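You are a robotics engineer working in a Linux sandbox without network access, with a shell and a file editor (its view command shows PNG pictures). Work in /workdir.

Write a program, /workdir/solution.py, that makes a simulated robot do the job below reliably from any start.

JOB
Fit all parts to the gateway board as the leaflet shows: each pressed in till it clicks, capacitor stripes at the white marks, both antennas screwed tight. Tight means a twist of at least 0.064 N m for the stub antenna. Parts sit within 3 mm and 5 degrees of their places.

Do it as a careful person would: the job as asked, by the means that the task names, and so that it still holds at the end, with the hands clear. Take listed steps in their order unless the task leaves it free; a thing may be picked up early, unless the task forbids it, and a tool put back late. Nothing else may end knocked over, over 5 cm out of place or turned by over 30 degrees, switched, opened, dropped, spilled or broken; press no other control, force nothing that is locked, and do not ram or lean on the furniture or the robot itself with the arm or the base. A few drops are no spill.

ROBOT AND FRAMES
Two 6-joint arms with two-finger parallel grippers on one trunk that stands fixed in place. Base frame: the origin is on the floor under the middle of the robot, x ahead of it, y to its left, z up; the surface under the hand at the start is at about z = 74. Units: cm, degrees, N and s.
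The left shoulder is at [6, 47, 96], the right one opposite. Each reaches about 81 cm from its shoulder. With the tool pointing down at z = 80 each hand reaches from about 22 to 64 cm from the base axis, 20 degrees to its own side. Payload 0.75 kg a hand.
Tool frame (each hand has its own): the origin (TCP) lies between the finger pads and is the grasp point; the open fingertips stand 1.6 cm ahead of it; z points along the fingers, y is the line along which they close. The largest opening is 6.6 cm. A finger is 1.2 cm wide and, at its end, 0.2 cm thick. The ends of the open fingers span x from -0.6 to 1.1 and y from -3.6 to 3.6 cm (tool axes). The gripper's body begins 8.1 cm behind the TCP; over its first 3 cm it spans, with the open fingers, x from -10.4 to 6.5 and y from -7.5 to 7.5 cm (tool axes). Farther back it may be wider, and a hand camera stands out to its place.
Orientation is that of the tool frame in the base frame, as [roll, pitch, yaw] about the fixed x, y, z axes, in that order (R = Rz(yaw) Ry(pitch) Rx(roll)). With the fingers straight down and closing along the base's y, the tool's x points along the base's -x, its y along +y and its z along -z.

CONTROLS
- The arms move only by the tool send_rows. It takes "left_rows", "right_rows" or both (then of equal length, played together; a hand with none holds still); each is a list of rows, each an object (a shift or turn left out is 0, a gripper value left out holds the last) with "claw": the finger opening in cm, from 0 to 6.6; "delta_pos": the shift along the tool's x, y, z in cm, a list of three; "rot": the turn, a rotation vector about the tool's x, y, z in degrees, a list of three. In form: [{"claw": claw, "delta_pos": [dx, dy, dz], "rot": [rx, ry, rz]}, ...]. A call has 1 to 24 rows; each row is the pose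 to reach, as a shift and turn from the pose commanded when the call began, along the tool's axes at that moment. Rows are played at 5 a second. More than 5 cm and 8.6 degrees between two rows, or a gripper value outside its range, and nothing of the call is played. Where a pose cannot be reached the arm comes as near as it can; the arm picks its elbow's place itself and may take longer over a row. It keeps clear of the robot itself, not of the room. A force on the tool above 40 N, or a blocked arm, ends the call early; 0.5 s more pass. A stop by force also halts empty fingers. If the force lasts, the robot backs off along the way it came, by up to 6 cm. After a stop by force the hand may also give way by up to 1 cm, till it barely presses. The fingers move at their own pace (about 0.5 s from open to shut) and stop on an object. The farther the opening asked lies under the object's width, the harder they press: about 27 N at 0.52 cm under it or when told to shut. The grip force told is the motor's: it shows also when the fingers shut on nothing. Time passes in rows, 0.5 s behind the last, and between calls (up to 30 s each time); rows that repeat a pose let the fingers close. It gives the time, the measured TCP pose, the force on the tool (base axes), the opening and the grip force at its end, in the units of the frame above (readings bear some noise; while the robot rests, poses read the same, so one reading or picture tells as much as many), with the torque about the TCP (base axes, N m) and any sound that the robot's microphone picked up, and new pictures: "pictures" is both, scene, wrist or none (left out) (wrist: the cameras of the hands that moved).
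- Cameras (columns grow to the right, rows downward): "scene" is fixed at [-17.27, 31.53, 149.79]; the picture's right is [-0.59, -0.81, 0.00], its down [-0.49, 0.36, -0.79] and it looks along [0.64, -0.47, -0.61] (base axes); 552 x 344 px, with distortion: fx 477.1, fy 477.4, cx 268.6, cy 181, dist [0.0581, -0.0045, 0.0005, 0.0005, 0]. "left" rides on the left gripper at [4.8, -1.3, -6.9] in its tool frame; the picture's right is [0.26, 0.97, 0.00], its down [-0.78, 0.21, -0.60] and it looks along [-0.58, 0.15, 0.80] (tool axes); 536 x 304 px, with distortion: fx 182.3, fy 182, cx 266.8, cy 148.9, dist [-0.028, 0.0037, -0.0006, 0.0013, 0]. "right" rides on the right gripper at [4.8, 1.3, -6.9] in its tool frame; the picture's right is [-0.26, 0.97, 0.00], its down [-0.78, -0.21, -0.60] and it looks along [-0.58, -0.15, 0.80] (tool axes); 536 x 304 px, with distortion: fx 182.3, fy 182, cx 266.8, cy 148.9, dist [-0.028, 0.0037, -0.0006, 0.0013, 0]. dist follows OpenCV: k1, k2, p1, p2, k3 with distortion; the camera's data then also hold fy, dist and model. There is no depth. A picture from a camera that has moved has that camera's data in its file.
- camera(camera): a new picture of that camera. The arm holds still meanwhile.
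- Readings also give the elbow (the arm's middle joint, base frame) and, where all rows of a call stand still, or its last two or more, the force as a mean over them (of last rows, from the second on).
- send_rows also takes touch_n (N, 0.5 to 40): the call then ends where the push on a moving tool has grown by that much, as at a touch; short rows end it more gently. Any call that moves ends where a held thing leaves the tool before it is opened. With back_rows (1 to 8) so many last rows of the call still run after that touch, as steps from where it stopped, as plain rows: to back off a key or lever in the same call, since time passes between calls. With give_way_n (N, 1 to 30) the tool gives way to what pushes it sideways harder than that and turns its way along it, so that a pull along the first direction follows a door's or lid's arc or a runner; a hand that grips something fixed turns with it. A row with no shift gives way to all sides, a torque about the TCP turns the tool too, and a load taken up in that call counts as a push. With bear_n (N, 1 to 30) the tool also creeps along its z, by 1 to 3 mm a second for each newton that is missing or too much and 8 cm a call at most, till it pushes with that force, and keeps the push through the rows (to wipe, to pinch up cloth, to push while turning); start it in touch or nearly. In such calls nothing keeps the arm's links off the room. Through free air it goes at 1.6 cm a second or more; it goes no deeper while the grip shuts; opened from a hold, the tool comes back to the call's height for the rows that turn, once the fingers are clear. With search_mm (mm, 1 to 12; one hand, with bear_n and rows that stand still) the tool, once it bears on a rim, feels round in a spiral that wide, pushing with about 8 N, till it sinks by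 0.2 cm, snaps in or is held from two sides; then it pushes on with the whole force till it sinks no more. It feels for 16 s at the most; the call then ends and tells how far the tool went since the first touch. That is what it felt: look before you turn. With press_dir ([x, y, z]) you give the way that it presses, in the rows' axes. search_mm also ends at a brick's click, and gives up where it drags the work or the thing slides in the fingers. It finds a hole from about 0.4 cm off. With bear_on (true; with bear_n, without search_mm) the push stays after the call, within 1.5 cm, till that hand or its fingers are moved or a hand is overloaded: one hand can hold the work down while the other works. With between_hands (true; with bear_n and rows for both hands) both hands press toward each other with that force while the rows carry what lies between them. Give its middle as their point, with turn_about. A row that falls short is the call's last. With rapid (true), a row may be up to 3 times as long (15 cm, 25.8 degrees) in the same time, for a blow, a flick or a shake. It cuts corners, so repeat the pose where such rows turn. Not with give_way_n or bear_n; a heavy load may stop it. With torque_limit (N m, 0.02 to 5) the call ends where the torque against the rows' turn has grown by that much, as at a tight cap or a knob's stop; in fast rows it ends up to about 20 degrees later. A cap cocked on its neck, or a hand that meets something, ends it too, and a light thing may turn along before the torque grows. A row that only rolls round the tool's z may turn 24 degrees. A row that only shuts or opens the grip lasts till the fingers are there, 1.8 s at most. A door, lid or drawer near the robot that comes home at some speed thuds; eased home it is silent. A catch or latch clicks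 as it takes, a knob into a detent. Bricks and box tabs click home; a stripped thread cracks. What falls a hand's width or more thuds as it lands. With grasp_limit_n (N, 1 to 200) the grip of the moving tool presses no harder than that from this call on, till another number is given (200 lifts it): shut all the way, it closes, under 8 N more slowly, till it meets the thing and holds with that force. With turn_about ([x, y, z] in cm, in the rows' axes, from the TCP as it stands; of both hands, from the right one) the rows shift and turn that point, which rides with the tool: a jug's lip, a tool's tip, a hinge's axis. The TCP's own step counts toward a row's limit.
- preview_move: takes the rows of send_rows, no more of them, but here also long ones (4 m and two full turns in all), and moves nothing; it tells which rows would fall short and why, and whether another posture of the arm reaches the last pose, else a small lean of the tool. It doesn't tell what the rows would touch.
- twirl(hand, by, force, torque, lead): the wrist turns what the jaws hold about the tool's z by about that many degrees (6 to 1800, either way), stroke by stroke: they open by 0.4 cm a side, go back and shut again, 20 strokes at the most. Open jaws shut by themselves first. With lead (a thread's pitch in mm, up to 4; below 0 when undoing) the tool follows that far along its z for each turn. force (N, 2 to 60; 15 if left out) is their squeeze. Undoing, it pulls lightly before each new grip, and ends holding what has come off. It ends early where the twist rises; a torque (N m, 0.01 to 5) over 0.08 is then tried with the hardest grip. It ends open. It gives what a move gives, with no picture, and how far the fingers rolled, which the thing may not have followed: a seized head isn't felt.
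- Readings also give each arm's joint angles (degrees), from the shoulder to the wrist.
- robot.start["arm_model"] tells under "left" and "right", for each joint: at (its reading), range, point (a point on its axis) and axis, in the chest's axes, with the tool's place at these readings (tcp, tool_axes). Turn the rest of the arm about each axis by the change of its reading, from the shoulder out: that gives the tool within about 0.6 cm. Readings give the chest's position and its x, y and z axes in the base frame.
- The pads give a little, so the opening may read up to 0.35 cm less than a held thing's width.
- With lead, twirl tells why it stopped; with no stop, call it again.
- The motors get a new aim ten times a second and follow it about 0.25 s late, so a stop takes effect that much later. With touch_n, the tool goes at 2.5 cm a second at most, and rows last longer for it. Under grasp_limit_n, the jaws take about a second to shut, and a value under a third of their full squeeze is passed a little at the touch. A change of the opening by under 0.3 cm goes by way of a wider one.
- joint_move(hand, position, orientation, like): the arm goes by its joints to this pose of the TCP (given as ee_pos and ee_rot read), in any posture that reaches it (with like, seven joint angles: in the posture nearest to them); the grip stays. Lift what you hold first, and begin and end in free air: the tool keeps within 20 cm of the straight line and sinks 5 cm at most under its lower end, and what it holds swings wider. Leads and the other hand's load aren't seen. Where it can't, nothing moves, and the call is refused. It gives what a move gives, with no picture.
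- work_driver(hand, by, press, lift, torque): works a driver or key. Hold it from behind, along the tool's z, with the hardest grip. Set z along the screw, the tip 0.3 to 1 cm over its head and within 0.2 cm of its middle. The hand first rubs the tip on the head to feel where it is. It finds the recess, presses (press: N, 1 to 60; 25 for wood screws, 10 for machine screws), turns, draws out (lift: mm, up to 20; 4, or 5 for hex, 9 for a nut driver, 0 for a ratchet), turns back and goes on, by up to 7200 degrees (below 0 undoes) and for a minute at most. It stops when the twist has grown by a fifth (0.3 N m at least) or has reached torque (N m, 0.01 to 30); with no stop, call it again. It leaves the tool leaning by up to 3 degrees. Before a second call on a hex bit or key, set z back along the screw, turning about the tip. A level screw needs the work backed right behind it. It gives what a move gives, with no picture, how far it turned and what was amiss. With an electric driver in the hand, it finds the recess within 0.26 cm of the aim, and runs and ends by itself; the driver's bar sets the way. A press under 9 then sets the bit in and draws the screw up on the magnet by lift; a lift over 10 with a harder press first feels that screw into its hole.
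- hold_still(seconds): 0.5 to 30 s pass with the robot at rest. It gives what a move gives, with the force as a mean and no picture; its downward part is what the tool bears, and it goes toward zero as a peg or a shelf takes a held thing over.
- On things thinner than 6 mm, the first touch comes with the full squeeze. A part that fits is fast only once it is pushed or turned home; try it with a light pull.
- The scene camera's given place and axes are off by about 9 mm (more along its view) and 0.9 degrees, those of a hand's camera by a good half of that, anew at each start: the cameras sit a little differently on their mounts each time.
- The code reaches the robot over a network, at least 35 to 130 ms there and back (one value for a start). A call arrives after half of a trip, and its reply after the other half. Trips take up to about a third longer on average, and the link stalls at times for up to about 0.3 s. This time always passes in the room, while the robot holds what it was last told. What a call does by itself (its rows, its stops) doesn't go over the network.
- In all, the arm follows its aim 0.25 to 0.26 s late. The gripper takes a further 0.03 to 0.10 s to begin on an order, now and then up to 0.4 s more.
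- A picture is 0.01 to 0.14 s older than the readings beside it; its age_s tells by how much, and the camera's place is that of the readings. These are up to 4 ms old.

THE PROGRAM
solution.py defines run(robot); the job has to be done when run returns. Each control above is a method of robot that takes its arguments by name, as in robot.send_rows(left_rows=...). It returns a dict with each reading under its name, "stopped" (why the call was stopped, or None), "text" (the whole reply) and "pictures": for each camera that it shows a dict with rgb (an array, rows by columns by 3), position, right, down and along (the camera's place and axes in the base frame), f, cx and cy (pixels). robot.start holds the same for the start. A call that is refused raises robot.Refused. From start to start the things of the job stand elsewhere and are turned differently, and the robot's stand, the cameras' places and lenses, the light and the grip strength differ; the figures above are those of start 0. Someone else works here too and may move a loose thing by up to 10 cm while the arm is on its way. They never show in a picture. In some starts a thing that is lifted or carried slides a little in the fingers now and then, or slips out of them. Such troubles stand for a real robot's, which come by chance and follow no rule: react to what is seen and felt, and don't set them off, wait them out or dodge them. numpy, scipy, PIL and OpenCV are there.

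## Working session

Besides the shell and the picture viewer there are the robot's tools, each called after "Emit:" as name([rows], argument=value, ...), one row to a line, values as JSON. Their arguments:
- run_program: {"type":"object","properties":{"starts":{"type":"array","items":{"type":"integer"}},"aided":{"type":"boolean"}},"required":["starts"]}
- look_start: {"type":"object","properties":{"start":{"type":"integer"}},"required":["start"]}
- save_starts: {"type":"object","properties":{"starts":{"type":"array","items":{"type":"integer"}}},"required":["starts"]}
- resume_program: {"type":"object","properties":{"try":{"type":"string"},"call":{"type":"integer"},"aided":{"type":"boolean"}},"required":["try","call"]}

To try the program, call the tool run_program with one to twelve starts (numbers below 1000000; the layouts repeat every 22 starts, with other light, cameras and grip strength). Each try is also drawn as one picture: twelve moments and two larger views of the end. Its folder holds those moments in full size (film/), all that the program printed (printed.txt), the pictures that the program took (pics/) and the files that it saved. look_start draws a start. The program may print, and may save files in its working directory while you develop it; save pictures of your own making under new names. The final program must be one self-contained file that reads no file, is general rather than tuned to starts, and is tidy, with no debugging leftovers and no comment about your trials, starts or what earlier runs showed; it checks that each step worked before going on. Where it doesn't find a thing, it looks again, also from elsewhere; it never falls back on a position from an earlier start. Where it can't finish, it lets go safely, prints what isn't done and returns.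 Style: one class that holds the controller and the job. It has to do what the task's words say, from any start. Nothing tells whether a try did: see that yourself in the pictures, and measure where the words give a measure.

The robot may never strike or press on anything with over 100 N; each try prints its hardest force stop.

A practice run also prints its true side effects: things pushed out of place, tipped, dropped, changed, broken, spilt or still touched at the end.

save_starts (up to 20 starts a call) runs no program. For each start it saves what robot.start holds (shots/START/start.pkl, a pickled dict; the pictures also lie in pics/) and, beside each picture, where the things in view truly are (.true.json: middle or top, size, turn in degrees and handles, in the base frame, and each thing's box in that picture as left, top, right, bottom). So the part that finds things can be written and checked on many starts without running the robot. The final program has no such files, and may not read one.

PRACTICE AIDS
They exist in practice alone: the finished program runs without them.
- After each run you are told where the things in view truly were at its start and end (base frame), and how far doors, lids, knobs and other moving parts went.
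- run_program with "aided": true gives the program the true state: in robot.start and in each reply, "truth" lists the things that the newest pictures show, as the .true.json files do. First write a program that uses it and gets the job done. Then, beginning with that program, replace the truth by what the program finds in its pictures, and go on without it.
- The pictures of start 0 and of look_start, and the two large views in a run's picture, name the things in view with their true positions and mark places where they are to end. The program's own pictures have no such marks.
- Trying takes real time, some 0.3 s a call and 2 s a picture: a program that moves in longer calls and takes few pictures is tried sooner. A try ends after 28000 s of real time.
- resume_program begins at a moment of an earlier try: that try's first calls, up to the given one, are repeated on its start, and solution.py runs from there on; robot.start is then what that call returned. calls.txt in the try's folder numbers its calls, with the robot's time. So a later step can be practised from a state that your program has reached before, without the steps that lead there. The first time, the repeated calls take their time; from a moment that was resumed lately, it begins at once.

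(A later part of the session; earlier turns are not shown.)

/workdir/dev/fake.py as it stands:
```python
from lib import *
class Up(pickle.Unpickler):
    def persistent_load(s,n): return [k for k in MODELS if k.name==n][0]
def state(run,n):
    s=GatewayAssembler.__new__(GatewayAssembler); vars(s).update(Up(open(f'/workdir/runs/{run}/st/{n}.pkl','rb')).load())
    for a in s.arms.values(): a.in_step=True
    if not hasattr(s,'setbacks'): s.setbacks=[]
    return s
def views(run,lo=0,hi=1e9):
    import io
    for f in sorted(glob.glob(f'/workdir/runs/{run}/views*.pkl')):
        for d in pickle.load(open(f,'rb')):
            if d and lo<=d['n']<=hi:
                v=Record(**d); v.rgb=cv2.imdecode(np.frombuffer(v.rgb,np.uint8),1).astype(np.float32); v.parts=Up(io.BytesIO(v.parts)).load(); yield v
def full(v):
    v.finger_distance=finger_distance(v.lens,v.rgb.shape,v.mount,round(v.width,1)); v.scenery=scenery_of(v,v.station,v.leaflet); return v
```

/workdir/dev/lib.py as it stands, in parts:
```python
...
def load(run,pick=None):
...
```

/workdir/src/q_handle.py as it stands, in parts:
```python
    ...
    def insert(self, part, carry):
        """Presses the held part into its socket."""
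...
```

```bash
cd /workdir; cat src/q_handle.py src/r_screw.py src/s_job.py
```

```text
    # ------------------------------------------------------------ handling a part

    def go_over(self, hand, tool, height, **options):
        """Travels to that much short of a true pose, coming down the last stretch straight; gives the view from there."""
        q, room = self.posture(hand, shifted(tool, height * way_in(tool)))
        if room < 0:
            raise Trouble("the %s hand cannot get there" % hand)
        down = self.rise(hand, q, self.tool_at(hand, q)[2, 3] + 1.5)[::-1]
        return self.travel(hand, down[0], down[1:], look=True, **options)

    def lift(self, hand, height, **options):
        """Draws the hand up from where it is."""
        return self.follow(hand, self.rise(hand, self.arms[hand].q, self.tool(hand)[2, 3] + max(height, 0.1), 1.2)[1:], **options)

    def pick(self, part, carry):
        """Takes a loose part up."""
        hand, kind, arm = carry.hand, part.kind, self.arms[carry.hand]
        tool, tip = part.place @ carry.hold, pose(FINGERTIP)
        roomy = all(clearance(shifted(tool, 2.5 * way_in(tool))[None], *self.hand_points(hand, width), self.obstacles(), 0.5) >= 0.5
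                    for width in np.linspace(carry.opening, OPEN, 3))
        self.use(hand)
        if arm.claw != (OPEN if roomy else carry.opening):
            self.rest(hand, OPEN if roomy else carry.opening)
        view = self.go_over(hand, tool, 2.5)
        if self.is_gone(part, [view]):
            self.perceive([view])
            raise Trouble("the %s has been moved" % kind.name)
        patches = self.patches_at([view], middle_of(kind, part.place), self.others(part), 3.2)
        if patches:
            prior = np.diag(1 / np.square([0.2, 0.2, 0.05, 0.7, 0.7, 4]))
            part.place = fit_edges(kind, part.place, patches, prior)[0]
        tool, part.examined = part.place @ carry.hold, False
        above = shifted(tool, way_in(tool)) @ tip
        self.rest(hand, carry.opening)
        self.creep(hand, above, tip)
        self.line_up(hand, above, tip, 0.08)
        thin = part.flat and np.ptp(apply(part.place, kind.hull.vertices)[:, 2]) < 0.8
        for attempt in range(3):
            self.creep(hand, shifted(tool, -(0.2 * thin + 0.08 * attempt) * EZ) @ tip, tip)
            if (self.tool(hand) @ tip - tool @ tip)[2, 3] < 0.1:
                break
        self.line_up(hand, tool @ tip, tip, 0.09)
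        before = inverse(self.tool(hand)) @ part.place
        self.rest(hand, carry.width - 1)
        if not -0.35 < arm.width - carry.width < 0.15:
            self.let_go(hand, carry.opening)
            raise Trouble("the %s is not gripped as it should be" % kind.name)
        part.state, arm.held, part.gripped, part.in_hand = "held", part, arm.width, self.centred(part, before, carry)
        self.refit_held(hand, self.lift(hand, 3.0, look=True), 0.02)

    def centred(self, part, in_hand, carry):
        """A part's pose in the hand once the fingers have squared it up."""
        closing = in_hand[:3, :3] @ carry.hold[:3, 1]
        if part.kind.cylinder:
            closing = unit(EY - in_hand[1, 2] * in_hand[:3, 2])
        middle = pose(part.kind.bulk[0].vertices.mean(0))
        squaring = np.degrees(np.cross(closing, EY))
        return nudged(in_hand @ middle, np.r_[-(in_hand @ middle)[1, 3] * EY, squaring]) @ inverse(middle)

    def refit_held(self, hand, view, doubt):
        """Measures anew how a part sits in the hand; the new pose must explain that share more of the picture."""
        part = self.arms[hand].held
        place, axes = view.tool @ part.in_hand, np.kron(np.eye(2), view.tool[:3, :3])
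        prior = axes @ np.diag(1 / np.square([0.1, 0.05, 0.1, 0.7, 1.5, 0.7])) @ axes.T
        patches = [patch_of(view, middle_of(part.kind, place), 3.2)]
        fitted = fit_edges(part.kind, place, patches, prior)[0]
        (old, most), (new, _) = (fine_score(part.kind, spot, patches) for spot in (place, fitted))
        if new > old + doubt * most:
            part.in_hand = inverse(view.tool) @ fitted
        return round(old / most, 2), round(new / most, 2), difference(fitted @ pose(part.kind.height / 2 * EZ), place @ pose(part.kind.height / 2 * EZ))

    def let_go(self, hand, opening):
        """Opens the fingers where they are and draws them up; gives the view from there."""
        self.arms[hand].held = None
        self.rest(hand, opening)
        return self.lift(hand, 3.5, look=True)

    def lay_down(self, part, carry):
        """Sets the held part down on the mat."""
        hand, kind = carry.hand, part.kind
        self.refit_held(hand, self.go_over(hand, carry.goal @ inverse(part.in_hand), 1.2), 0.05)
        self.creep(hand, shifted(carry.goal, -0.15 * EZ), part.in_hand)
        if self.place_of(part)[2, 3] > carry.goal[2, 3] + 0.08:
            self.creep(hand, shifted(carry.goal, -0.25 * EZ), part.in_hand)
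        part.place = laid(kind, self.place_of(part), TABLE_HEIGHT)
        part.state, part.flat, part.examined = "loose", True, False
        self.let_go(hand, carry.release)

    def sight_socket(self, part, carry, view):
        """The pose of the held part's seat as the arm's model has it here, from a view of the board."""
        self.refit_held(carry.hand, view, 0.08)
        fit = measure_board(view, inverse(self.station) @ view.camera, (0.15,) * 3 + (0.3,) * 3, self.board_blockers(view), self.rng)
        return view.camera @ inverse(fit.camera) @ inverse(self.station) @ carry.goal

    def clicked(self):
        """Whether something has clicked home since the sounds were cleared, and has not come out again."""
        return [sound for sound in self.sounds if sound in ("snap", "pop")][-1:] == ["snap"]

    def feel_in(self, part, hand, seat, depth):
        """Lowers the held part into its socket, circling on the rim if it meets that; tells whether it went in."""
        self.creep(hand, shifted(seat, (depth - 0.45) * EZ), part.in_hand)
        for radius, force in ((0, 5), (0.1, 5), (0.2, 5), (0.1, 10), (0.3, 6), (None, None)):
            offset = (self.place_of(part) - seat)[:3, 3]
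            if self.clicked() or offset[2] < depth - 0.28:
                return True
            if force:
                circle = about(EZ, np.arange(0, 361, 45) if radius else []) @ (radius * EX)
                self.bear(hand, part.in_hand, -force * EZ, np.r_[circle, [[0, 0, 0]]] - offset * (1, 1, 0))
        return False

    def press_home(self, part, hand, seat):
        """Pushes a part that has entered its socket till it clicks; tells whether it did."""
        if not self.clicked():
            self.creep(hand, self.place_of(part) @ pose((seat - part.place)[2, 3] * EZ), part.in_hand)
        screwed = part.kind.name == "antenna"
        for force in (5,) if screwed else (6, 11, 16, 21, 26, 30):
            if self.clicked():
                break
            self.bear(hand, part.in_hand, -force * EZ)
        self.rest(hand)
        return (self.place_of(part) - seat)[2, 3] < 0.3 if screwed else self.clicked()

    def insert(self, part, carry):
        """Presses the held part into its socket."""
        hand, depth = carry.hand, SOCKETS[carry.socket][2] - part.kind.seat[2]
        view = self.go_over(hand, shifted(carry.goal, depth * EZ) @ inverse(part.in_hand), 1.2)
        for _ in range(3):
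            seat = self.sight_socket(part, carry, view)
            view = self.creep(hand, shifted(seat, (depth + 0.35) * EZ), part.in_hand, look=True)
            seat = self.sight_socket(part, carry, view)
            self.line_up(hand, seat, part.in_hand, 0.05)
            self.sounds.clear()
            if self.feel_in(part, hand, seat, depth) and self.press_home(part, hand, seat):
                part.state, part.place, part.socket = "seated", carry.goal, carry.socket
                self.let_go(hand, carry.release)
                return
            self.rest(hand, look=True)
            view = self.lift(hand, depth + 1.2 - (self.place_of(part) - seat)[2, 3], look=True)
        raise Trouble("the %s does not go into %s" % (part.kind.name, carry.socket))

    def put_aside(self, hand):
        """Lays the held part down on free mat: on one of its sides if the hand can, else as it is held."""
        part, obstacles = self.arms[hand].held, self.obstacles()
        as_held = resting(part.kind.hull.vertices, np.zeros(3), self.place_of(part)[2, :3])
        for rests in (part.kind.rests, [as_held]):
            places = self.staging_places(part, rests)
            tools = places @ inverse(part.in_hand)
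            for i in np.argsort(self.awkwardness(hand, tools))[:60]:
                opening = self.free_opening(hand, tools[i], part.gripped + 0.1, obstacles)
                if opening:
                    return self.lay_down(part, Record(hand=hand, goal=places[i], release=opening))
        raise Trouble("no place for the %s" % part.kind.name)

    # ------------------------------------------------------------ screwing an antenna on

    def plan_strokes(self, part):
        """The hand, the hold and the range of angles for the longest easy strokes on an antenna's nut."""
        obstacles, angles, options = self.obstacles(part), np.arange(360, -360, -8), []
        for hand, lean in itertools.product(HANDS, (0, 15, -15, 24, -24, 32, -32, 40, -40, 48, -48)):
            axes = about(EY, lean) @ DOWN
            hold = pose(0.55 * EZ - axes @ NUT_GRIP, axes)
            tools = pose(part.place[:3, 3], about(EZ, angles)) @ hold
            q, costs = self.posture(hand, tools)[0], self.awkwardness(hand, tools)
            good = np.isfinite(costs) & (np.abs(np.diff(q, axis=0, append=q[-1:])).max(1) < 20)
            good[good] = clearance(tools[good], *hand_skin(self.arms[hand].mount, 2.4), obstacles, 0.5) > 0.3 if good.any() else []
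            for first, count in itertools.product(range(45), range(5, 24, 2)):
                if good[first:first + count].all():
                    cost = 30 / (count - 1) ** 0.5 + costs[first:first + count].mean() + costs[first:first + count].max() / 2
                    options.append(Record(cost=cost, hand=hand, hold=hold, angles=angles[first:first + count]))
        if not options:
            raise Trouble("no hand can turn the antenna")
        return min(options, key=lambda option: option.cost)

    def stroke_path(self, strokes, axis):
        """The joint readings along a stroke that tightens."""
        return self.posture(strokes.hand, pose(axis, about(EZ, strokes.angles)) @ strokes.hold)[0]

    # ------------------------------------------------------------ the job

    def free_sockets(self, kind):
        used = [part.socket for part in self.parts if part.state == "seated"]
        return [socket for socket in kind.sockets if socket not in used]

    def setbacks_at(self, part):
        """What has gone wrong before with a part at this one's place."""
        middle = middle_of(part.kind, part.place)
        return [setback for setback in self.setbacks if np.linalg.norm(setback.point - middle) < 1.5]

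    def prepare(self):
        """Finds the station, calibrates both arms on it and looks over the bench."""
        self.locate_station()
        self.calibrate_arm("right", [(0, 0, 1.5), (0, -3, 1.5), (0, 4, 1.5), (0, -8, 1.5), (-3, 8, 1.5), (3, -3, 1.5),
                                     (-3, 0, 1.5), (3, 8, 1.5)])
        self.calibrate_arm("left", [(0, 14, 1), (0, 12, 1), (0, 10, 1), (0, 14, 1), (2, 20, 0), (2, 30, 0)])
        self.perceive(self.sweep(self.bench_spots(), 28))

    def next_part(self, kinds):
        """The most promising loose part of one of these kinds, or else one that may turn out to be such."""
        colours = [colour for family in FAMILIES for kind in kinds if kind.colour in family for colour in family]
        loose = [part for part in self.parts if part.state == "loose" and len(self.setbacks_at(part)) < 6]
        likely = [part for part in loose if any(part.kind is kind for kind in kinds)]
        likely = likely or [part for part in loose if part.kind.colour in colours and not part.examined]
        return min(likely, key=lambda part: len(self.setbacks_at(part)) - part.examined / 2 - part.match / 4, default=None)

    def search(self, thorough):
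        """Looks for missing parts: near where one has vanished, or else over the whole bench."""
        spots = self.bench_spots()
        if self.vacated:
            spots = spots[np.linalg.norm(spots - self.vacated.pop(), axis=1) < 12]
        elif thorough:
            for part in self.parts:
                part.examined = False
        self.perceive(self.sweep(spots, 21))

    def advance(self, part):
        """Takes a loose part one stage on: a close look at it, a carry to a better place, or into its socket."""
        setback = Record(point=middle_of(part.kind, part.place), hand=None)
        self.setbacks.append(setback)
        if not part.examined:
            if any(found.examined for found in self.examine(part)):
                self.setbacks.pop()
            return
        carry = self.plan(part, self.free_sockets(part.kind)[:1])
        if carry is None:
            part.examined = False
            raise Trouble("no way to grasp the %s" % part.kind.name)
        setback.hand, setback.axes = carry.hand, (part.place @ carry.hold)[:3, :3]
        self.pick(part, carry)
        if carry.socket is None:
            self.lay_down(part, carry)
        else:
            self.insert(part, carry)

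    def recover(self):
        """After trouble: eases the arms, lifts them clear and lays down what they hold."""
        for hand, arm in self.arms.items():
            for _ in range(3):
                try:
                    if arm.held or not arm.in_step:
                        self.rest(hand)
                        self.lift(hand, 2.5)
                    if arm.held:
                        self.put_aside(hand)
                    break
                except (Trouble, self.robot.Refused) as trouble:
                    self.note(trouble)

    def note(self, trouble):
        print("At %.0f s: %s." % (self.reply["clock"], trouble))

    def fit_step(self, kinds):
        """Does one step of the leaflet, as far as it can be done."""
        sweeps = 0
        for _ in range(15 + 12 * sum(len(kind.sockets) for kind in kinds)):
            wanted = [kind for kind in kinds if self.free_sockets(kind)]
            part = self.next_part(wanted)
            sweeps += not part and not self.vacated
            if not wanted or sweeps > 2:
                return
            try:
                self.advance(part) if part else self.search(sweeps > 1)
            except (Trouble, self.robot.Refused) as trouble:
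                self.note(trouble)
                self.recover()
```

```bash
cd /workdir; cat src/e_plan.py src/p_plan.py src/o_find.py
```

```text
# ---------------------------------------------------------------- ways to hold a part

FINGERTIP = np.array([0.37, 0, 1.55])
# Points on a finger's gripping face, counted from the fingertip, and the area that each stands for.
PAD = np.array([(x * (0.48 + 0.25 * back) - 0.08 * back, 0, -back) for back in np.arange(0.05, 1.6, 0.15)
                for x in np.linspace(-0.86, 0.86, 7)])
PAD_AREA = 0.021 * (1 - 0.5 * PAD[:, 2]) * np.exp(PAD[:, 2] / 1.2)
TIP_SKIN = FINGER_SKIN[FINGER_SKIN[:, 2] > -1]
# The point between the pads with which an antenna's nut is turned.
NUT_GRIP = np.array([0.33, 0, 1.15])
# What it costs to lay a part down and take it up anew, against the cost of an awkward grasp.
REGRASP_TOLL = 7


def grasps_of(kind):
    """The ways to hold a part: each has the tool's axes, a width, and rated places for the tool (part's frame)."""
    if kind.grasps is None:
        kind.grasps = []
        for heading in range(0, 360, 15 if kind.cylinder else 90):
            spin = about(EZ, heading)
            low, high = (pick(kind.bulk[0].vertices @ spin, 0) for pick in (np.min, np.max))
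            middle, half = (low + high) / 2, (high - low) / 2
            half[0] = 0.3 if kind.cylinder else half[0]
            spans = [np.arange(-int(reach / 0.12), int(reach / 0.12) + 1) * 0.12 for reach in half[::2] + 0.6]
            tips = np.array([(u, 0, z) for u in spans[0] for z in spans[1]])
            for lean in range(-180, 180, 15 if kind.cylinder else 10):
                axes = about(EY, lean) @ DOWN
                spots = tips[:, None] + PAD @ axes.T
                weights = np.clip((half[::2] - np.abs(spots[..., ::2])) / 0.1, 0, 1).prod(2) * PAD_AREA
                area = weights.sum(1) + 1e-6
                centre = (weights[..., None] * spots).sum(1) / area[:, None]
                cost = (8 * np.maximum(1 - area / min(0.8, half[0] * 1.6), 0) ** 2 + 0.6 * np.abs(centre[:, 2])
                        + (30 if kind.cylinder else 7) * np.abs(centre[:, 0]) + 5 * np.maximum(np.abs(tips[:, 2]) - half[2] + 0.2, 0))
                good = np.nonzero((area > 0.09) & (cost < 9))[0]
                kind.grasps.append(Record(axes=spin @ axes, width=2 * half[1], cost=cost[good],
                                          places=(middle + tips[good] - axes @ FINGERTIP) @ spin.T))
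    return kind.grasps


def tip_costs(grasp, place, obstacles, floor_gap):
    """For each place of a grasp, how badly the fingertips lack room round a part that has this pose."""
    tools = place @ pose(grasp.places, grasp.axes)
    tips = TIP_SKIN + (grasp.width / 2 + 0.25) * EY
    room = clearance(tools, np.r_[tips, tips @ MIRROR], np.zeros(2 * len(tips)), obstacles, 0.4)
    return np.where(room < floor_gap, np.inf, 12 * (0.4 - room) ** 2 + 2 * (0.4 - room))


def way_in(tool):
    """The direction nearest to straight up in which open fingers slide off what lies between them."""
    return unit(EZ - tool[2, 1] * tool[:3, 1])


def cheapest_route(costs, goals, toll):
    """The carries (hand, grasp, from, to) from placement 0 to a goal; costs holds [hand, placement, grasp]."""
    onward = np.where(goals, 0, np.inf)
    levels = []
    for _ in range(4):
        ends = costs + onward[:, None]
        totals = costs + ends.min(1, keepdims=True)
        levels.append((totals, ends))
        onward = np.where(goals, np.inf, totals.min((0, 2)) + toll)
        onward[0] = np.inf
    best = [totals[:, 0].min() for totals, _ in levels]
    if np.isinf(min(best)):
        return None
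    route, at = [], 0
    for totals, ends in levels[np.argmin(best)::-1]:
        hand, grasp = np.unravel_index(totals[:, at].argmin(), totals[:, at].shape)
        route.append((hand, grasp, at, ends[hand, :, grasp].argmin()))
        at = route[-1][3]
    return route
    # ------------------------------------------------------------ planning

    def seat_of(self, kind, socket):
        return self.station @ pose(kind.seat + (*SOCKETS[socket][0], 0))

    def staging_places(self, part, rests):
        """Poses in which a part could be laid down on free mat, to be taken up anew."""
        spots = grid(np.arange(25, 46, 1.5), np.arange(-62, 46, 1.5), TABLE_HEIGHT + 0.3)
        room = np.min([(spots @ o.normals.T + o.heights).max(1) for o in self.obstacles(part)], 0)
        crowded = 6 * np.maximum(6 - room, 0) + 999 * (room < 3.2)
        chosen = {np.argmin(np.linalg.norm(spots[:, :2] - wish, axis=1) + crowded) for wish in ((30, 0), (35, -30), (36, 25))}
        spins = pose(rotation=about(EZ, np.arange(0, 360, 20)))
        return np.concatenate([pose(spots[i] - 0.3 * EZ) @ spins @ rest for rest in rests for i in chosen])

    def awkwardness(self, hand, tools):
        """How ill true tool poses suit an arm for fine work; infinite where it cannot do it."""
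        q, room = self.posture(hand, tools)
        room = np.minimum(room, self.posture(hand, shifted(tools, 3 * EZ))[1])
        reach = np.linalg.norm((tools[:, :3, 3] - SHOULDER[hand])[:, :2], axis=1)
        cants = np.degrees(np.arcsin(np.abs(tools[:, 2, 1]).clip(0, 1)))
        cost = ((slant(tools[:, :3, 2]) / 32) ** 2 + (cants / 14) ** 2 + np.maximum(12 - room, 0) ** 2 / 20
                + np.maximum(reach - 50, 0) / 8 + np.maximum(25 - np.abs(q[:, 4]), 0) / 5)
        return np.where(room > 2, cost, np.inf)

    def plan(self, part, sockets):
        """The first carry on the best route of a part into one of these sockets, or with none to a free spot."""
        kind, grasps, obstacles = part.kind, grasps_of(part.kind), self.obstacles(part)
        seats = [(socket, self.seat_of(kind, socket) @ pose(rotation=spin)) for socket in sockets for spin in kind.symmetry[:4]]
        places = np.array([part.place] + [seat for _, seat in seats] + list(self.staging_places(part, kind.rests)))
        seated = (np.arange(len(places)) > 0) & (np.arange(len(places)) <= len(seats))
        goals = seated if sockets else np.arange(len(places)) > 0
        usual = pose([grasp.places[grasp.cost.argmin()] for grasp in grasps], [grasp.axes for grasp in grasps])
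        ups = places[:, 2, :3]
        leans = np.degrees(np.arccos(np.clip(-ups @ usual[:, :3, 2].T, -1, 1)))
        cants = np.degrees(np.arcsin(np.abs(ups @ usual[:, :3, 1].T).clip(0, 1)))
        able = np.nonzero((leans < 58) & (cants < np.where(np.arange(len(places)) == 0, 50, 35)[:, None]))
        tools = places[able[0]] @ usual[able[1]]
        costs = np.full((2, *leans.shape), np.inf, np.float32)
        for i, hand in enumerate(HANDS):
            costs[i][able] = self.awkwardness(hand, tools) * (1 + 0.5 * seated[able[0]])
        for setback in self.setbacks_at(part):
            if setback.hand:
                costs[HANDS.index(setback.hand), 0, angle_of((part.place @ usual)[:, :3, :3] @ setback.axes.T) < 25] += 4
        costs[:, 0] += (0 if part.flat else 1) * leans[0] / 20
        known = {}

        def snugness(p, g):
            if (p, g) not in known:
                own = [placed(body, places[p]) for body in kind.bulk[1:]]
                known[p, g] = tip_costs(grasps[g], places[p], obstacles + own, 0.12 if seated[p] else 0.02)
            return known[p, g]

        checked = {}
        for _ in range(600):
            route = cheapest_route(costs, goals, REGRASP_TOLL)
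            if route is None:
                break
            fresh = [carry for carry in route if carry not in checked]
            if not fresh:
                carry = checked[route[0]]
                carry.socket = seats[route[0][3] - 1][0] if seated[route[0][3]] else None
                carry.more = len(route) - 1
                return carry
            for h, g, a, b in fresh:
                grasp, hand = grasps[g], HANDS[h]
                rating = grasp.cost + snugness(a, g) + snugness(b, g)
                hold = pose(grasp.places[rating.argmin()], grasp.axes)
                openings = [self.free_opening(hand, places[p] @ hold, grasp.width, obstacles) if np.isfinite(rating.min())
                            else grasp.width if np.isfinite(snugness(p, g).min()) else None for p in (a, b)]
                for p, opening in zip((a, b), openings):
                    if opening is None:
                        costs[h, p, g] = np.inf
                if None not in openings:
                    costs[h, b if a == 0 and not seated[b] else a, g] += rating.min() + 2 * (openings[0] < grasp.width + 1)
                    checked[h, g, a, b] = Record(hand=hand, hold=hold, width=grasp.width, opening=openings[0],
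                                                 release=openings[1], goal=places[b])
        return None

    def free_opening(self, hand, tool, width, obstacles):
        """The opening with which a hand can come down to this pose without touching anything, or None."""
        tools = shifted(tool, np.outer([0, 1.5], way_in(tool)))
        if self.posture(hand, tools)[1].min() > 1:
            for opening in np.minimum(width + np.array([1.4, 0.9, 0.5]), OPEN):
                if clearance(tools, *hand_skin(self.arms[hand].mount, opening), obstacles, 0.5).min() > -0.01:
                    return opening
        return None

    # ------------------------------------------------------------ finding the parts

    def place_of(self, part):
        """A part's pose; one in a hand goes with that hand."""
        for hand, arm in self.arms.items():
            if arm.held is part:
                part.place = self.tool(hand) @ part.in_hand
        return part.place

    def site_at(self, point, others):
        """What a part near this point can rest on."""
        def near(things, reach):
            return [thing for thing in things if (thing.normals @ point + thing.heights).max() < reach]

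        ground = near([placed(body, self.station) for body in TRAYS + CARRIER], 3.5)
        under = [body.high[2] for body in ground if np.isfinite(entry(body.body, apply(inverse(body.place), point + 9 * EZ), -EZ))]
        props = [placed(body, self.station) for body in POCKETS] + [placed(LEAFLET, self.leaflet)]
        props += [placed(part.kind.hull, part.place) for part in others]
        local = np.abs(apply(inverse(self.station), point)[:2] - (1.5, 0))
        mid_tray = local[0] < 6 and 21 < local[1] < 42
        return Record(floor=max(under, default=TABLE_HEIGHT), ground=ground,
                      may_lean=bool(near(props, 2.8) or (ground and not mid_tray)))

    def patches_at(self, views, point, others, radius=4.2):
        """The pieces round a point of the views that show it best."""
        views = sorted((view for view in views if shows(view, point, 2)),
                       key=lambda view: np.linalg.norm(view.camera[:3, 3] - point) - 12 * shows(view, point, 16))
        patches = [patch_of(view, point, radius, others, [(CARRIER[0], self.station)]) for view in views[:3]]
        return [patch for patch in patches if patch]

    def others(self, part):
        return [other for other in self.parts if other is not part]

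    def forget(self, part):
        """Notes that a part has left its place, near which it is to be sought."""
        self.parts = self.others(part)
        self.vacated.append(middle_of(part.kind, part.place) * (1, 1, 0) + (TABLE_HEIGHT + 1) * EZ)

    def is_gone(self, part, views):
        """Whether one of these views shows that a part is not where it was."""
        patches = self.patches_at(views, middle_of(part.kind, part.place), self.others(part), 3.2)
        return any(most > part.kind.area / 2 and score < -0.15 * most
                   for score, most in (fine_score(part.kind, part.place, [patch]) for patch in patches))

    def perceive(self, views):
        """Brings the list of loose parts in line with these views; gives the parts that are new."""
        for part in [part for part in self.parts if part.state == "loose"]:
            if self.is_gone(part, views):
                self.forget(part)
        found, tried = [], []
        for _ in range(3):
            blobs = sorted((blob for view in views for blob in blobs_in(view, self.parts)), key=lambda b: -b.worth)
            count = len(found)
            for blob in blobs:
                pixel = project(blob.view.lens, apply(inverse(blob.view.camera), blob.point)).astype(int)
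                if covered_by(blob.view, found[count:], 0.5)[pixel[1], pixel[0]] or any(
                        blob.colours == old.colours and np.linalg.norm(blob.point - old.point) < 1.2 for old in tried):
                    continue
                tried.append(blob)
                part = self.part_at(blob, views)
                if part:
                    self.parts.append(part)
                    found.append(part)
            if len(found) == count:
                break
        return found

    def part_at(self, blob, views):
        """The loose part that a blob shows, if any."""
        done = [part.kind for part in self.parts if part.state != "loose"]
        kinds = [kind for kind in MODELS if kind.colour in blob.colours and blob.area < 6 * kind.area
                 and sum(other is kind for other in done) < len(kind.sockets)]
        patches = self.patches_at(views, blob.point, self.parts)
        if not kinds or not patches:
            return None
        fit = recognise(kinds, blob, self.site_at(blob.point, self.parts), patches, self.rng)
        close = sum(patch.scale > 9 for patch in patches)
        if fit.score < (0.3 if close else 0.05) * fit.most or fit.most < 0.4 * fit.kind.area:
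            return None
        return Record(kind=fit.kind, place=fit.place, flat=fit.flat, match=fit.score / fit.most, state="loose",
                      examined=close > 1)

    def examine(self, part):
        """Looks at a part closely from two sides and recognises it and its neighbours anew."""
        middle, views, hands = middle_of(part.kind, part.place), [], HANDS
        telling = part.place[:3, 2] if abs(part.place[2, 2]) < 0.7 else -part.place[:3, 0]

        def dislike(sights, q):
            if not views:
                return 0.5 * np.abs(slant(sights) - 30) + 8 * sights @ telling
            apart = np.degrees(np.arccos(np.clip(sights @ unit(middle - views[0].camera[:3, 3]), -1, 1)))
            return np.maximum(slant(sights) - 45, 0) - np.minimum(apart, 50)

        while len(views) < 2:
            hand, q = self.viewpoint(hands, middle, (12.5, 14, 16, 19), dislike, part)
            views, hands = views + [self.look_from(hand, q)], [hand]
            if self.is_gone(part, views[-1:]):
                return self.perceive(views[-1:])
        self.parts = [other for other in self.others(part) if other.state != "loose" or other.examined
                      or np.linalg.norm(middle_of(other.kind, other.place) - middle) > 5]
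        return self.perceive(views)
```

```bash
cd /workdir; cat dev/dbg.py dev/x7.py dev/x8.py dev/ed.py dev/t55.py; cat src/a_geo.py | head -120
```

```text
# ---- development harness
import pickle,time,sys,traceback,io,os
np.set_printoptions(precision=2,suppress=True,linewidth=200)
LOGF=open('log.txt','w'); VIEWS=[]; CALLS=[]; T0=time.time(); BASE=[0]; LIMIT=[2400]
def log(*a): print(*a,file=LOGF,flush=True)
def extra(text): return ' | '.join(l for l in text.split('\n') if not l.startswith(('left_','right_','chest','clock','left joints','right joints','truth')))[:300]
class Spy:
    def __init__(s,r): s._r=r; s.start=r.start; s.Refused=r.Refused; s.truth=r.start.get('truth')
    def __getattr__(s,name):
        f=getattr(s._r,name)
        def g(**k):
            r=f(**k)
            if r.get('truth'): s.truth=r['truth']
            CALLS.append((name,k,{a:b for a,b in r.items() if a not in('pictures','truth')}))
            return r
        return g
class Pk(pickle.Pickler):
    def persistent_id(s,o): return o.name if isinstance(o,Record) and any(o is k for k in MODELS) else None
class Up(pickle.Unpickler):
    def persistent_load(s,n): return [k for k in MODELS if k.name==n][0]
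def dumps(o): b=io.BytesIO(); Pk(b).dump(o); return b.getvalue()
def state(s):
    d={k:v for k,v in vars(s).items() if k not in('robot','reply') and not callable(v)}
    d['arms']={h:Record(**{**vars(a),'masks':{}}) for h,a in s.arms.items()}; return d
def ncall(): return len(CALLS)+BASE[0]
def checkpoint(s,note=''):
    os.makedirs('st',exist_ok=True); open(f'st/{ncall()}.pkl','wb').write(dumps(state(s))); log('CHECKPOINT',ncall(),note,'cpu',round(time.process_time()))
def restore(s,path):
    vars(s).update(Up(open(path,'rb')).load()); BASE[0]=int(os.path.basename(path)[:-4]); s.take(s.robot.start)
def rel(s,T): return inverse(s.station)@T
def hook(A):
    take=A.take; vo=A.view_of
    def t(s,r):
        take(s,r)
        if CALLS:
            n,k,_=CALLS[-1]; h=k.get('hand') or ('left' if 'left_rows' in k else 'right'); a=s.arms[h]; T=s.tool(h)
            if a.held: T=T@a.held.in_hand
            if s.station is not None: T=inverse(s.station)@T
            o={x:y for x,y in k.items() if x not in('hand','left_rows','right_rows','position','orientation','like','pictures')}
            fr=sys._getframe(1); who=[]
            while fr and len(who)<4:
                if fr.f_code.co_name not in('send','t','w','follow','moved','refit','adv'): who.append(fr.f_code.co_name)
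                fr=fr.f_back
            log(f"  #{ncall()} t{r['clock']} {who[0]}/{who[1] if len(who)>1 else ''} {h[0]}{'*' if a.held else ''}",T[:3,3],'rv' if a.held else 'z',turn_vector(T[:3,:3]).round(1) if a.held else T[:3,2],'F',a.force.round(0),'w',a.width,r[h+'_finger_force'],o or '',extra(r['text']))
        return r
    def v(s,h):
        w=vo(s,h); a=s.arms[h]; VIEWS.append(dict(n=ncall(),hand=h,rgb=cv2.imencode('.png',w.rgb.astype(np.uint8))[1].tobytes(),tool=w.tool,camera=w.camera,lens=w.lens,q=w.q,width=w.width,truth=s.reply.get('truth'),tag='/'.join(f.name for f in traceback.extract_stack()[-2:-9:-1] if f.name not in('send','follow','w','adv')),gains=w.gains,station=s.station,leaflet=s.leaflet,mount=a.mount,parts=dumps(s.parts)))
        if len(VIEWS)%50==0: flush_views()
        return w
    A.take=t; A.view_of=v
    def wrap(name,show):
        f=getattr(A,name,None)
        if f is None: return
        def w(s,*a,**k):
            t0=time.process_time(); r=f(s,*a,**k); log(name.upper(),show(s,r,*a),'(%.1fs)'%(time.process_time()-t0)); return r
        setattr(A,name,w)
    pd=lambda s,p:f"{p.kind.name} {middle_of(p.kind,p.place).round(1)} up{p.place[2,:3]} m{p.match:.2f}{' ex' if p.examined else ''}{'' if p.flat else ' lean'}"
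    wrap('perceive',lambda s,r,*a:'; '.join(pd(s,p) for p in r))
    wrap('plan',lambda s,c,p,*a:pd(s,p)+(' NONE' if c is None else f" -> {c.hand} {c.socket} more{c.more} slant {slant((p.place@c.hold)[:3,2]):.0f}>{slant((c.goal@c.hold)[:3,2]):.0f} w{c.width:.2f}+{c.opening-c.width:.1f} tip{apply(c.hold,FINGERTIP)} y{c.hold[:3,1]} camup {(p.place@c.hold)[2,0]:.1f}>{(c.goal@c.hold)[2,0]:.1f}"))
    wrap('sight_socket',lambda s,r,p,c,v:f"seat {rel(s,r)[:3,3]} fix {difference(r,c.goal)} part-seat {difference(s.place_of(p),r)}")
    rh=A.refit_held
    def refit(s,h,view,*a,**k):
        p=s.arms[h].held; b=p.in_hand; r=rh(s,h,view,*a,**k); L=pose(p.kind.height/2*EZ); log('REFIT',r,'taken' if p.in_hand is not b else ''); return r
    A.refit_held=refit
    def note(s,t): log('TROUBLE',t)
    A.note=note
    ad=A.advance
    def adv(s,p):
        checkpoint(s,pd(s,p))
        if s.reply['clock']>LIMIT[0]: raise Exception('time limit')
        return ad(s,p)
    A.advance=adv
    wrap('feel_in',lambda s,r,p,h,seat,d:f"{p.kind.name} {r} off {difference(s.place_of(p),seat)} depth {d:.2f}")
    wrap('press_home',lambda s,r,p,h,seat:f"{p.kind.name} {r} off {difference(s.place_of(p),seat)}")
    wrap('search',lambda s,r,*a:a)
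hook(GatewayAssembler)
def flush_views():
    i=(len(VIEWS)-1)//50; pickle.dump(VIEWS[i*50:],open(f'views{i:02d}.pkl','wb'))
    if len(VIEWS)%50==0:
        for d in VIEWS: d.clear()
def dump(s):
    if len(VIEWS)%50: flush_views()
    pickle.dump(CALLS,open('calls.pkl','wb')); checkpoint(s,'end')
    log('real',time.time()-T0,'cpu',time.process_time(),'mem',__import__('resource').getrusage(0).ru_maxrss//1000); print('seated',[p.socket for p in s.parts if p.state=='seated'])
def run(robot):
    s=GatewayAssembler(Spy(robot))
    try:
        s.prepare()
        for step in STEPS[2:-1]+STEPS[:2]: s.fit_step(step)
    except Exception: log(traceback.format_exc())
    dump(s)
def quick(s):
    s.locate_station()
    s.calibrate_arm("right", [(0, 0, 1.5), (0, -3, 1.5), (0, 4, 1.5), (0, -8, 1.5), (-3, 8, 1.5), (3, -3, 1.5),(-3, 0, 1.5), (3, 8, 1.5)])
def run(robot):
    s=GatewayAssembler(Spy(robot)); log(os.getcwd()); h='right'; a=s.arms[h]; K=MODELS[-1]
    try:
        quick(s)
        s.perceive(s.sweep(apply(s.station,grid((-8,-4,0),(-39,-35,-31),-1)),22))
        c=apply(s.station,(-4.4,-34.85,TRAY_LEVEL))
        s.parts=[p for p in s.parts if np.linalg.norm((middle_of(p.kind,p.place)-c)[:2])>2.5]
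        p=Record(kind=K,place=pose(c),flat=True,match=1,state='loose',examined=False); s.parts.append(p)
        vp=s.viewpoint; s.viewpoint=lambda hands,*x:vp(['right'],*x)
        s.examine(p); p=[p for p in s.parts if p.kind is K][0]
        checkpoint(s)
        p.place=pose(p.place[:3,3]); hold=pose([0,0,4.6],about(EZ,0)@DOWN)
        cy=Record(hand=h,hold=hold,width=1.0,opening=3,release=3,goal=s.seat_of(K,'ANT2'),socket='ANT2')
        s.pick(p,cy)
        v=s.go_over(h,shifted(cy.goal,.3*EZ)@inverse(p.in_hand),1.5)
        seat=s.sight_socket(p,cy,v); v=s.creep(h,shifted(seat,.8*EZ),p.in_hand,look=True); seat=s.sight_socket(p,cy,v); s.line_up(h,seat,p.in_hand,.05)
        s.creep(h,seat,p.in_hand,look=True)
        s.creep(h,shifted(seat,-.4*EZ),p.in_hand,look=True)
        for r in (0,.1,.2):
            off=(s.place_of(p)-seat)[:3,3]; s.bear(h,p.in_hand,-4*EZ,np.r_[about(EZ,np.arange(0,361,45) if r else [])@(r*EX),[[0,0,0]]]-off*(1,1,0))
        s.rest(h,look=True); checkpoint(s,'on jack'); a.held=None
        for i in range(7):
            r=s.robot.twirl(hand=h,by=270,lead=0.7); s.take(r); log(r['text'])
            s.take(s.robot.send_rows(right_rows=[{}],pictures='wrist')); s.view_of(h)
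    except Exception: log(traceback.format_exc())
    dump(s)
def sub(p,a,b,n=1):
    p='/workdir/'+(p if '/' in p else 'src/'+p+'.py'); s=open(p).read(); assert a in s,(p,a[:80]); open(p,'w').write(s.replace(a,b) if n==0 else s.replace(a,b,n))
def method(p,name,new):
    import re
    p='/workdir/src/'+p+'.py'; s=open(p).read(); m=re.search(r'^( *)def '+name+r'\(',s,re.M); ind=m.group(1)
    e=re.search(r'\n\n+(?= {0,%d}\S)'%len(ind),s[m.start():]); end=m.start()+e.start() if e else len(s.rstrip('\n'))
    open(p,'w').write(s[:m.start()]+new.strip('\n')+s[end:] if new.strip() else s[:m.start()]+s[end:].lstrip('\n'))
from fake import *
import sys
run=sys.argv[1]; ns=[int(x) for x in sys.argv[2].split(',')]; ims=[]
for v in views(run):
    if v.n in ns:
        im=big(v.rgb[10:250,130:450],2); cv2.putText(im,f'{v.n} {v.tag[:30]}',(4,16),0,.55,(255,255,0),2); ims.append(im)
show(ims,3)
"""Fits all parts to the gateway board in the order of the leaflet. Units: cm, degrees, N, s."""
import itertools
import re
from types import SimpleNamespace as Record

import cv2
import numpy as np
from scipy.spatial import ConvexHull
from scipy.spatial.transform import Rotation

Trouble = RuntimeError

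# ---------------------------------------------------------------- geometry

HANDS = ("left", "right")
EX, EY, EZ = np.eye(3)
DOWN = np.diag([-1.0, 1.0, -1.0])


CROSS = np.cross(np.eye(3), np.eye(3)[:, None]).reshape(3, 9)


def turn(vector):
    """Rotation matrices of rotation vectors in degrees."""
    v = np.radians(vector)
    angle = np.sqrt((v * v).sum(-1) + 1e-20)[..., None, None]
    k = (v @ CROSS).reshape(v.shape[:-1] + (3, 3)) / angle
    return np.eye(3) + np.sin(angle) * k + (1 - np.cos(angle)) * (k @ k)


def about(axis, degrees):
    return turn(np.asarray(degrees, float)[..., None] * axis)


def turn_vector(matrix):
    return Rotation.from_matrix(matrix.reshape(-1, 3, 3)).as_rotvec(degrees=True).reshape(matrix.shape[:-1])


def angle_of(matrix):
    return np.degrees(np.arccos(np.clip((np.trace(matrix, axis1=-2, axis2=-1) - 1) / 2, -1, 1)))


def unit(v):
    return v / np.maximum(np.linalg.norm(v, axis=-1, keepdims=True), 1e-9)


def slant(directions):
    """By how many degrees directions lean from straight down."""
    return np.degrees(np.arccos(np.clip(-directions[..., 2], -1, 1)))


def pose(position=(0, 0, 0), rotation=np.eye(3)):
    """Homogeneous transforms; the leading axes of the arguments broadcast."""
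    position, rotation = np.asarray(position, float), np.asarray(rotation, float)
    t = np.zeros(np.broadcast_shapes(position.shape[:-1], rotation.shape[:-2]) + (4, 4))
    t[..., :3, :3], t[..., :3, 3], t[..., 3, 3] = rotation, position, 1
    return t


def inverse(t):
    back = np.swapaxes(t[..., :3, :3], -1, -2)
    return pose(-(back @ t[..., :3, 3:])[..., 0], back)


def apply(t, points):
    return np.asarray(points, float) @ np.swapaxes(t[..., :3, :3], -1, -2) + (
        t[:3, 3] if t.ndim == 2 else t[..., None, :3, 3])


def nudged(t, step):
    """The pose shifted by step[:3] and turned about its own origin by step[3:], in the outer axes."""
    step = np.asarray(step, float)
    return pose(t[..., :3, 3] + step[..., :3], turn(step[..., 3:]) @ t[..., :3, :3])


def shifted(t, shift):
    return pose(t[..., :3, 3] + shift, t[..., :3, :3])


def difference(a, b):
    """The step that nudges pose b onto pose a."""
    return np.concatenate([a[..., :3, 3] - b[..., :3, 3], turn_vector(a[..., :3, :3] @ b[..., :3, :3].swapaxes(-1, -2))], -1)


def along_lines(lines, spacing):
    """Points spread over line segments, and the segments' directions there."""
    points, directions = [], []
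    for a, b in np.asarray(lines, float):
        n = max(1, round(np.linalg.norm(b - a) / spacing))
        points.append(a + np.outer((np.arange(n) + 0.5) / n, b - a))
        directions.append(np.tile(unit(b - a), (n, 1)))
    return np.concatenate(points), np.concatenate(directions)


def best_of(score, spread, rounds, count, rng):
    """Cross-entropy search about zero for the parameters with the highest score."""
    mean, cov = np.zeros(len(spread)), np.diag(np.square(spread))
    best, top = mean, -np.inf
    for _ in range(rounds):
        trial = mean + rng.standard_normal((count, len(spread))) @ np.linalg.cholesky(cov).T
        trial[0] = best
        value = score(trial)
        elite = trial[np.argsort(-value)[:max(8, count // 10)]]
        best, top = elite[0], value.max()
        cov = 0.3 * cov + 0.7 * (elite - mean).T @ (elite - mean) / len(elite)
        mean = elite.mean(0)
    return best, top


def least_errors(errors, x, rounds=6):
    """Gauss-Newton fit; errors takes a stack of parameter sets, and large errors count less in later rounds."""
    for i in range(rounds):
        values = errors(x + 1e-4 * np.eye(len(x) + 1, len(x), -1))
        slopes = (values[1:] - values[0]) / 1e-4
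        weighted = slopes / np.sqrt(1 + (i > 1) * (values[0] / 2) ** 2)
        x = x - np.linalg.solve(weighted @ slopes.T, weighted @ values[0])
    return x, values[0]


# ---------------------------------------------------------------- cameras
```

```bash
cd /workdir; ls runs | tail -8; ls runs/017_start1; cat runs/017_start1/calls.txt | tail -25 | cut -c1-200; grep -v '^  #' runs/017_start1/log.txt | tail -30 | cut -c1-260; cat src/n_calibrate.py | sed -n 1,80p
```

```text
013_start9
014_start1
014_start9
015_start1
015_start9
016_start1
017_start1
017_start9
calls.pkl
calls.txt
film
film.png
log.txt
pics
printed.txt
solution.py
st
views00.pkl
23 63.5 s send_rows
24 66.1 s send_rows
25 67.4 s send_rows
26 68.4 s send_rows
27 69.2 s send_rows
28 70.2 s send_rows
29 71.2 s send_rows
30 72.3 s send_rows
31 75.1 s send_rows
32 77.9 s send_rows
33 78.8 s send_rows
34 104.5 s twirl
35 105.3 s send_rows
36 133.8 s twirl
37 134.6 s send_rows
38 199.0 s twirl
39 199.8 s send_rows
40 202.1 s twirl
41 202.9 s send_rows
42 205.1 s twirl
43 205.9 s send_rows
44 208.1 s twirl
45 208.9 s send_rows
46 211.1 s twirl
47 211.9 s send_rows
chest axes: [[1.0, 0.0, 0.0], [0.0, 1.0, 0.0], [0.0, 0.0, 1.0]]
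fingers rolled: 0.0
strokes: 0
stopped: the jaws are shut, and hold nothing
clock: 211.1
left_ee_pos: [29.49, 47.03, 98.56]
left_ee_rot: [180.0, 0.6, 179.9]
left_wrist_force: [0.0, 0.7, 0.1]
left_mean force: [0.13, 0.02, 0.27]
left_ft_torque: [-0.02, -0.01, 0.03]
left_grip_width: 6.59
left_finger_force: 0.0
left_joint angles: [-0.1, -22.1, 0.0, 126.6, 0.0, 75.0, -0.2]
left_elbow: [0.48, 47.15, 126.09]
right_ee_pos: [53.69, -44.58, 80.44]
right_ee_rot: [177.5, 1.5, -128.7]
right_wrist_force: [-1.1, -0.1, -0.2]
right_mean force: [1.05, 0.12, -0.73]
right_ft_torque: [0.0, -0.06, -0.01]
right_grip_width: 0.03
right_finger_force: 2.9
right_joint angles: [1.8, 36.8, 0.0, 85.6, 3.2, 58.6, -51.3]
right_elbow: [28.99, -46.16, 116.58]
chest position: [-0.01, 0.01, 95.98]
chest axes: [[1.0, 0.0, 0.0], [0.0, 1.0, 0.0], [0.0, 0.0, 1.0]]
fingers rolled: 0.0
strokes: 0
stopped: the jaws are shut, and hold nothing
CHECKPOINT 47 end cpu 13
real 182.69192457199097 cpu 12.786752502 mem 147
    # ------------------------------------------------------------ pictures and calibration

    def view_of(self, hand):
        """The hand camera's picture in the last reply."""
        arm, picture = self.arms[hand], self.reply["pictures"][hand]
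        view = Record(hand=hand, rgb=picture["rgb"].astype(np.float32), lens=lens_of(picture), q=arm.q.copy(),
                      width=arm.width)
        self.place_view(view)
        return view

    def place_view(self, view):
        """Gives a view its camera pose and finger mask by the present calibration."""
        arm = self.arms[view.hand]
        view.tool = self.tool_at(view.hand, view.q)
        view.camera = view.tool @ arm.mount
        key = (round(view.width, 1), len(arm.mount_fits))
        if key not in arm.masks:
            arm.masks[key] = finger_distance(view.lens, view.rgb.shape, arm.mount, key[0])
        view.finger_distance = arm.masks[key]
        view.scenery = scenery_of(view, self.station, self.leaflet)
        bench = view.rgb[::4, ::4][(view.scenery[::4, ::4] == 0) & (view.finger_distance[::4, ::4] > 5)]
        mat = bench[(bench[:, 2] > 1.15 * bench[:, 0]) & (bench[:, 1] > 1.05 * bench[:, 0])]
        if len(mat) > 500:
            arm.mat_colours.append(np.median(mat, 0) / np.median(mat[:, 1]))
        view.gains = (MAT_COLOUR / np.median(arm.mat_colours or [MAT_COLOUR], 0)).astype(np.float32)

    def viewpoint(self, hands, target, distances, dislike, ignore=None):
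        """The hand and joint readings that best show a point; dislike rates sight lines and joint readings."""
        options = []
        for hand in hands:
            arm = self.arms[hand]
            for rank, distance in enumerate(distances):
                tools = pose(target - ATTITUDES @ (arm.mount[:3, 3] + distance * SIGHT[hand]), ATTITUDES)
                q, room = self.posture(hand, tools)
                tools, q, room = tools[room > 0], q[room > 0], room[room > 0]
                cost = (dislike(tools[:, :3, :3] @ SIGHT[hand], q) + 8 * rank + 0.04 * np.abs(q - arm.q).sum(1)
                        + np.maximum(8 - room, 0))
                options += zip(cost, [hand] * len(q), q, tools)
        options.sort(key=lambda option: option[0])
        obstacles = self.obstacles()
        screens = [(o.body, o.place) for o in self.obstacles(ignore) if np.linalg.norm(
            np.clip(target, o.low, o.high) - target) < 8]
        for _, hand, q, tool in options[:250]:
            eye = (tool @ self.arms[hand].mount)[:3, 3]
            if (clearance(tool[None], *self.hand_points(hand, OPEN), obstacles, 1.2)[0] >= 1.2
                    and nearest_entry(screens, eye, (target - eye)[None])[0] > 0.97):
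                return hand, q
        raise Trouble("no hand can look there")

    def look_from(self, hand, q):
        self.use(hand)
        view = self.travel(hand, q, look=self.arms[hand].claw == OPEN)
        return view or self.rest(hand, OPEN, look=True)

    def scene_view(self):
        picture = self.robot.camera(camera="scene")["pictures"]["scene"]
        axes = np.c_[picture["right"], picture["down"], picture["along"]]
        return Record(rgb=picture["rgb"].astype(np.float32), lens=lens_of(picture),
                      camera=pose(picture["position"], axes))

    def locate_station(self):
        """Finds the board, its trays and the leaflet roughly, with the arms out of the way."""
        for hand in HANDS:
            self.swing(hand, PARKED)
        view = self.scene_view()
        self.station, value = max((find_station(view, self.rng) for _ in range(2)), key=lambda found: found[1])
        if value < 0.55:
            raise Trouble("the board is not in sight")
        mat = apply(inverse(view.camera) @ self.station, grid((-12, 13), range(-44, 45, 4), TABLE_LEVEL))
        view.rgb *= balance(np.median(sample(view.rgb, project(view.lens, mat)), 0))
        self.leaflet = max((find_leaflet(view, self.station, self.rng) for _ in range(2)), key=lambda f: f[1])[0]

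    def calibrate_arm(self, hand, targets):
        """Looks at the station in many postures of the wrist, and fits the arm's model to what it sees."""
        arm = self.arms[hand]
        tried = [np.full(6, 999.0)]

        def dislike(sights, q):
            apart = np.linalg.norm((q[:, None] - tried) * [1, 1, 1, 1, 1, 0.4], axis=2).min(1)
            return np.maximum(slant(sights) - (40 if arm.board_fits else 20), 0) - 0.5 * np.minimum(apart, 80)
```

```bash
cd /workdir; cat dev/t56.py; python - <<'E'
import pickle,sys
sys.path.insert(0,'dev')
c=pickle.load(open('runs/017_start1/calls.pkl','rb'))
print(c[31][2]['text'])
E
cat shots/1/*right*.true.json 2>/dev/null | head -c 900; ls shots/1
```

```text
from fake import *
import sys
for run in sys.argv[1:]:
  for v in views(run):
    T=[t for t in v.truth if 'anten' in t['name']]
    print(v.n,len(v.truth),[{k:x for k,x in t.items() if k not in('box','name','boxes')} for t in T][:2])
clock: 77.9
left_ee_pos: [29.49, 47.03, 98.54]
left_ee_rot: [-180.0, 0.5, 179.9]
left_wrist_force: [0.9, -0.1, 0.8]
left_ft_torque: [0.04, 0.02, -0.04]
left_grip_width: 6.59
left_finger_force: 0.0
left_joint angles: [-0.1, -22.0, 0.0, 126.6, 0.0, 75.0, -0.2]
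left_elbow: [0.48, 47.15, 126.09]
right_ee_pos: [53.99, -41.99, 81.66]
right_ee_rot: [179.2, -0.9, 177.2]
right_wrist_force: [2.6, -0.4, 7.6]
right_ft_torque: [-0.2, -0.25, -0.05]
right_grip_width: 1.0
right_finger_force: 29.4
right_joint angles: [5.6, 36.3, 0.0, 83.7, 1.1, 60.8, 7.8]
right_elbow: [28.42, -44.84, 116.61]
right joints allow a turn about the tool's z of: [160.0, -180.0]
chest position: [-0.02, 0.02, 95.98]
chest axes: [[1.0, 0.0, 0.0001], [0.0, 1.0, -0.0001], [-0.0001, 0.0001, 1.0]]
pics
start.pkl
```

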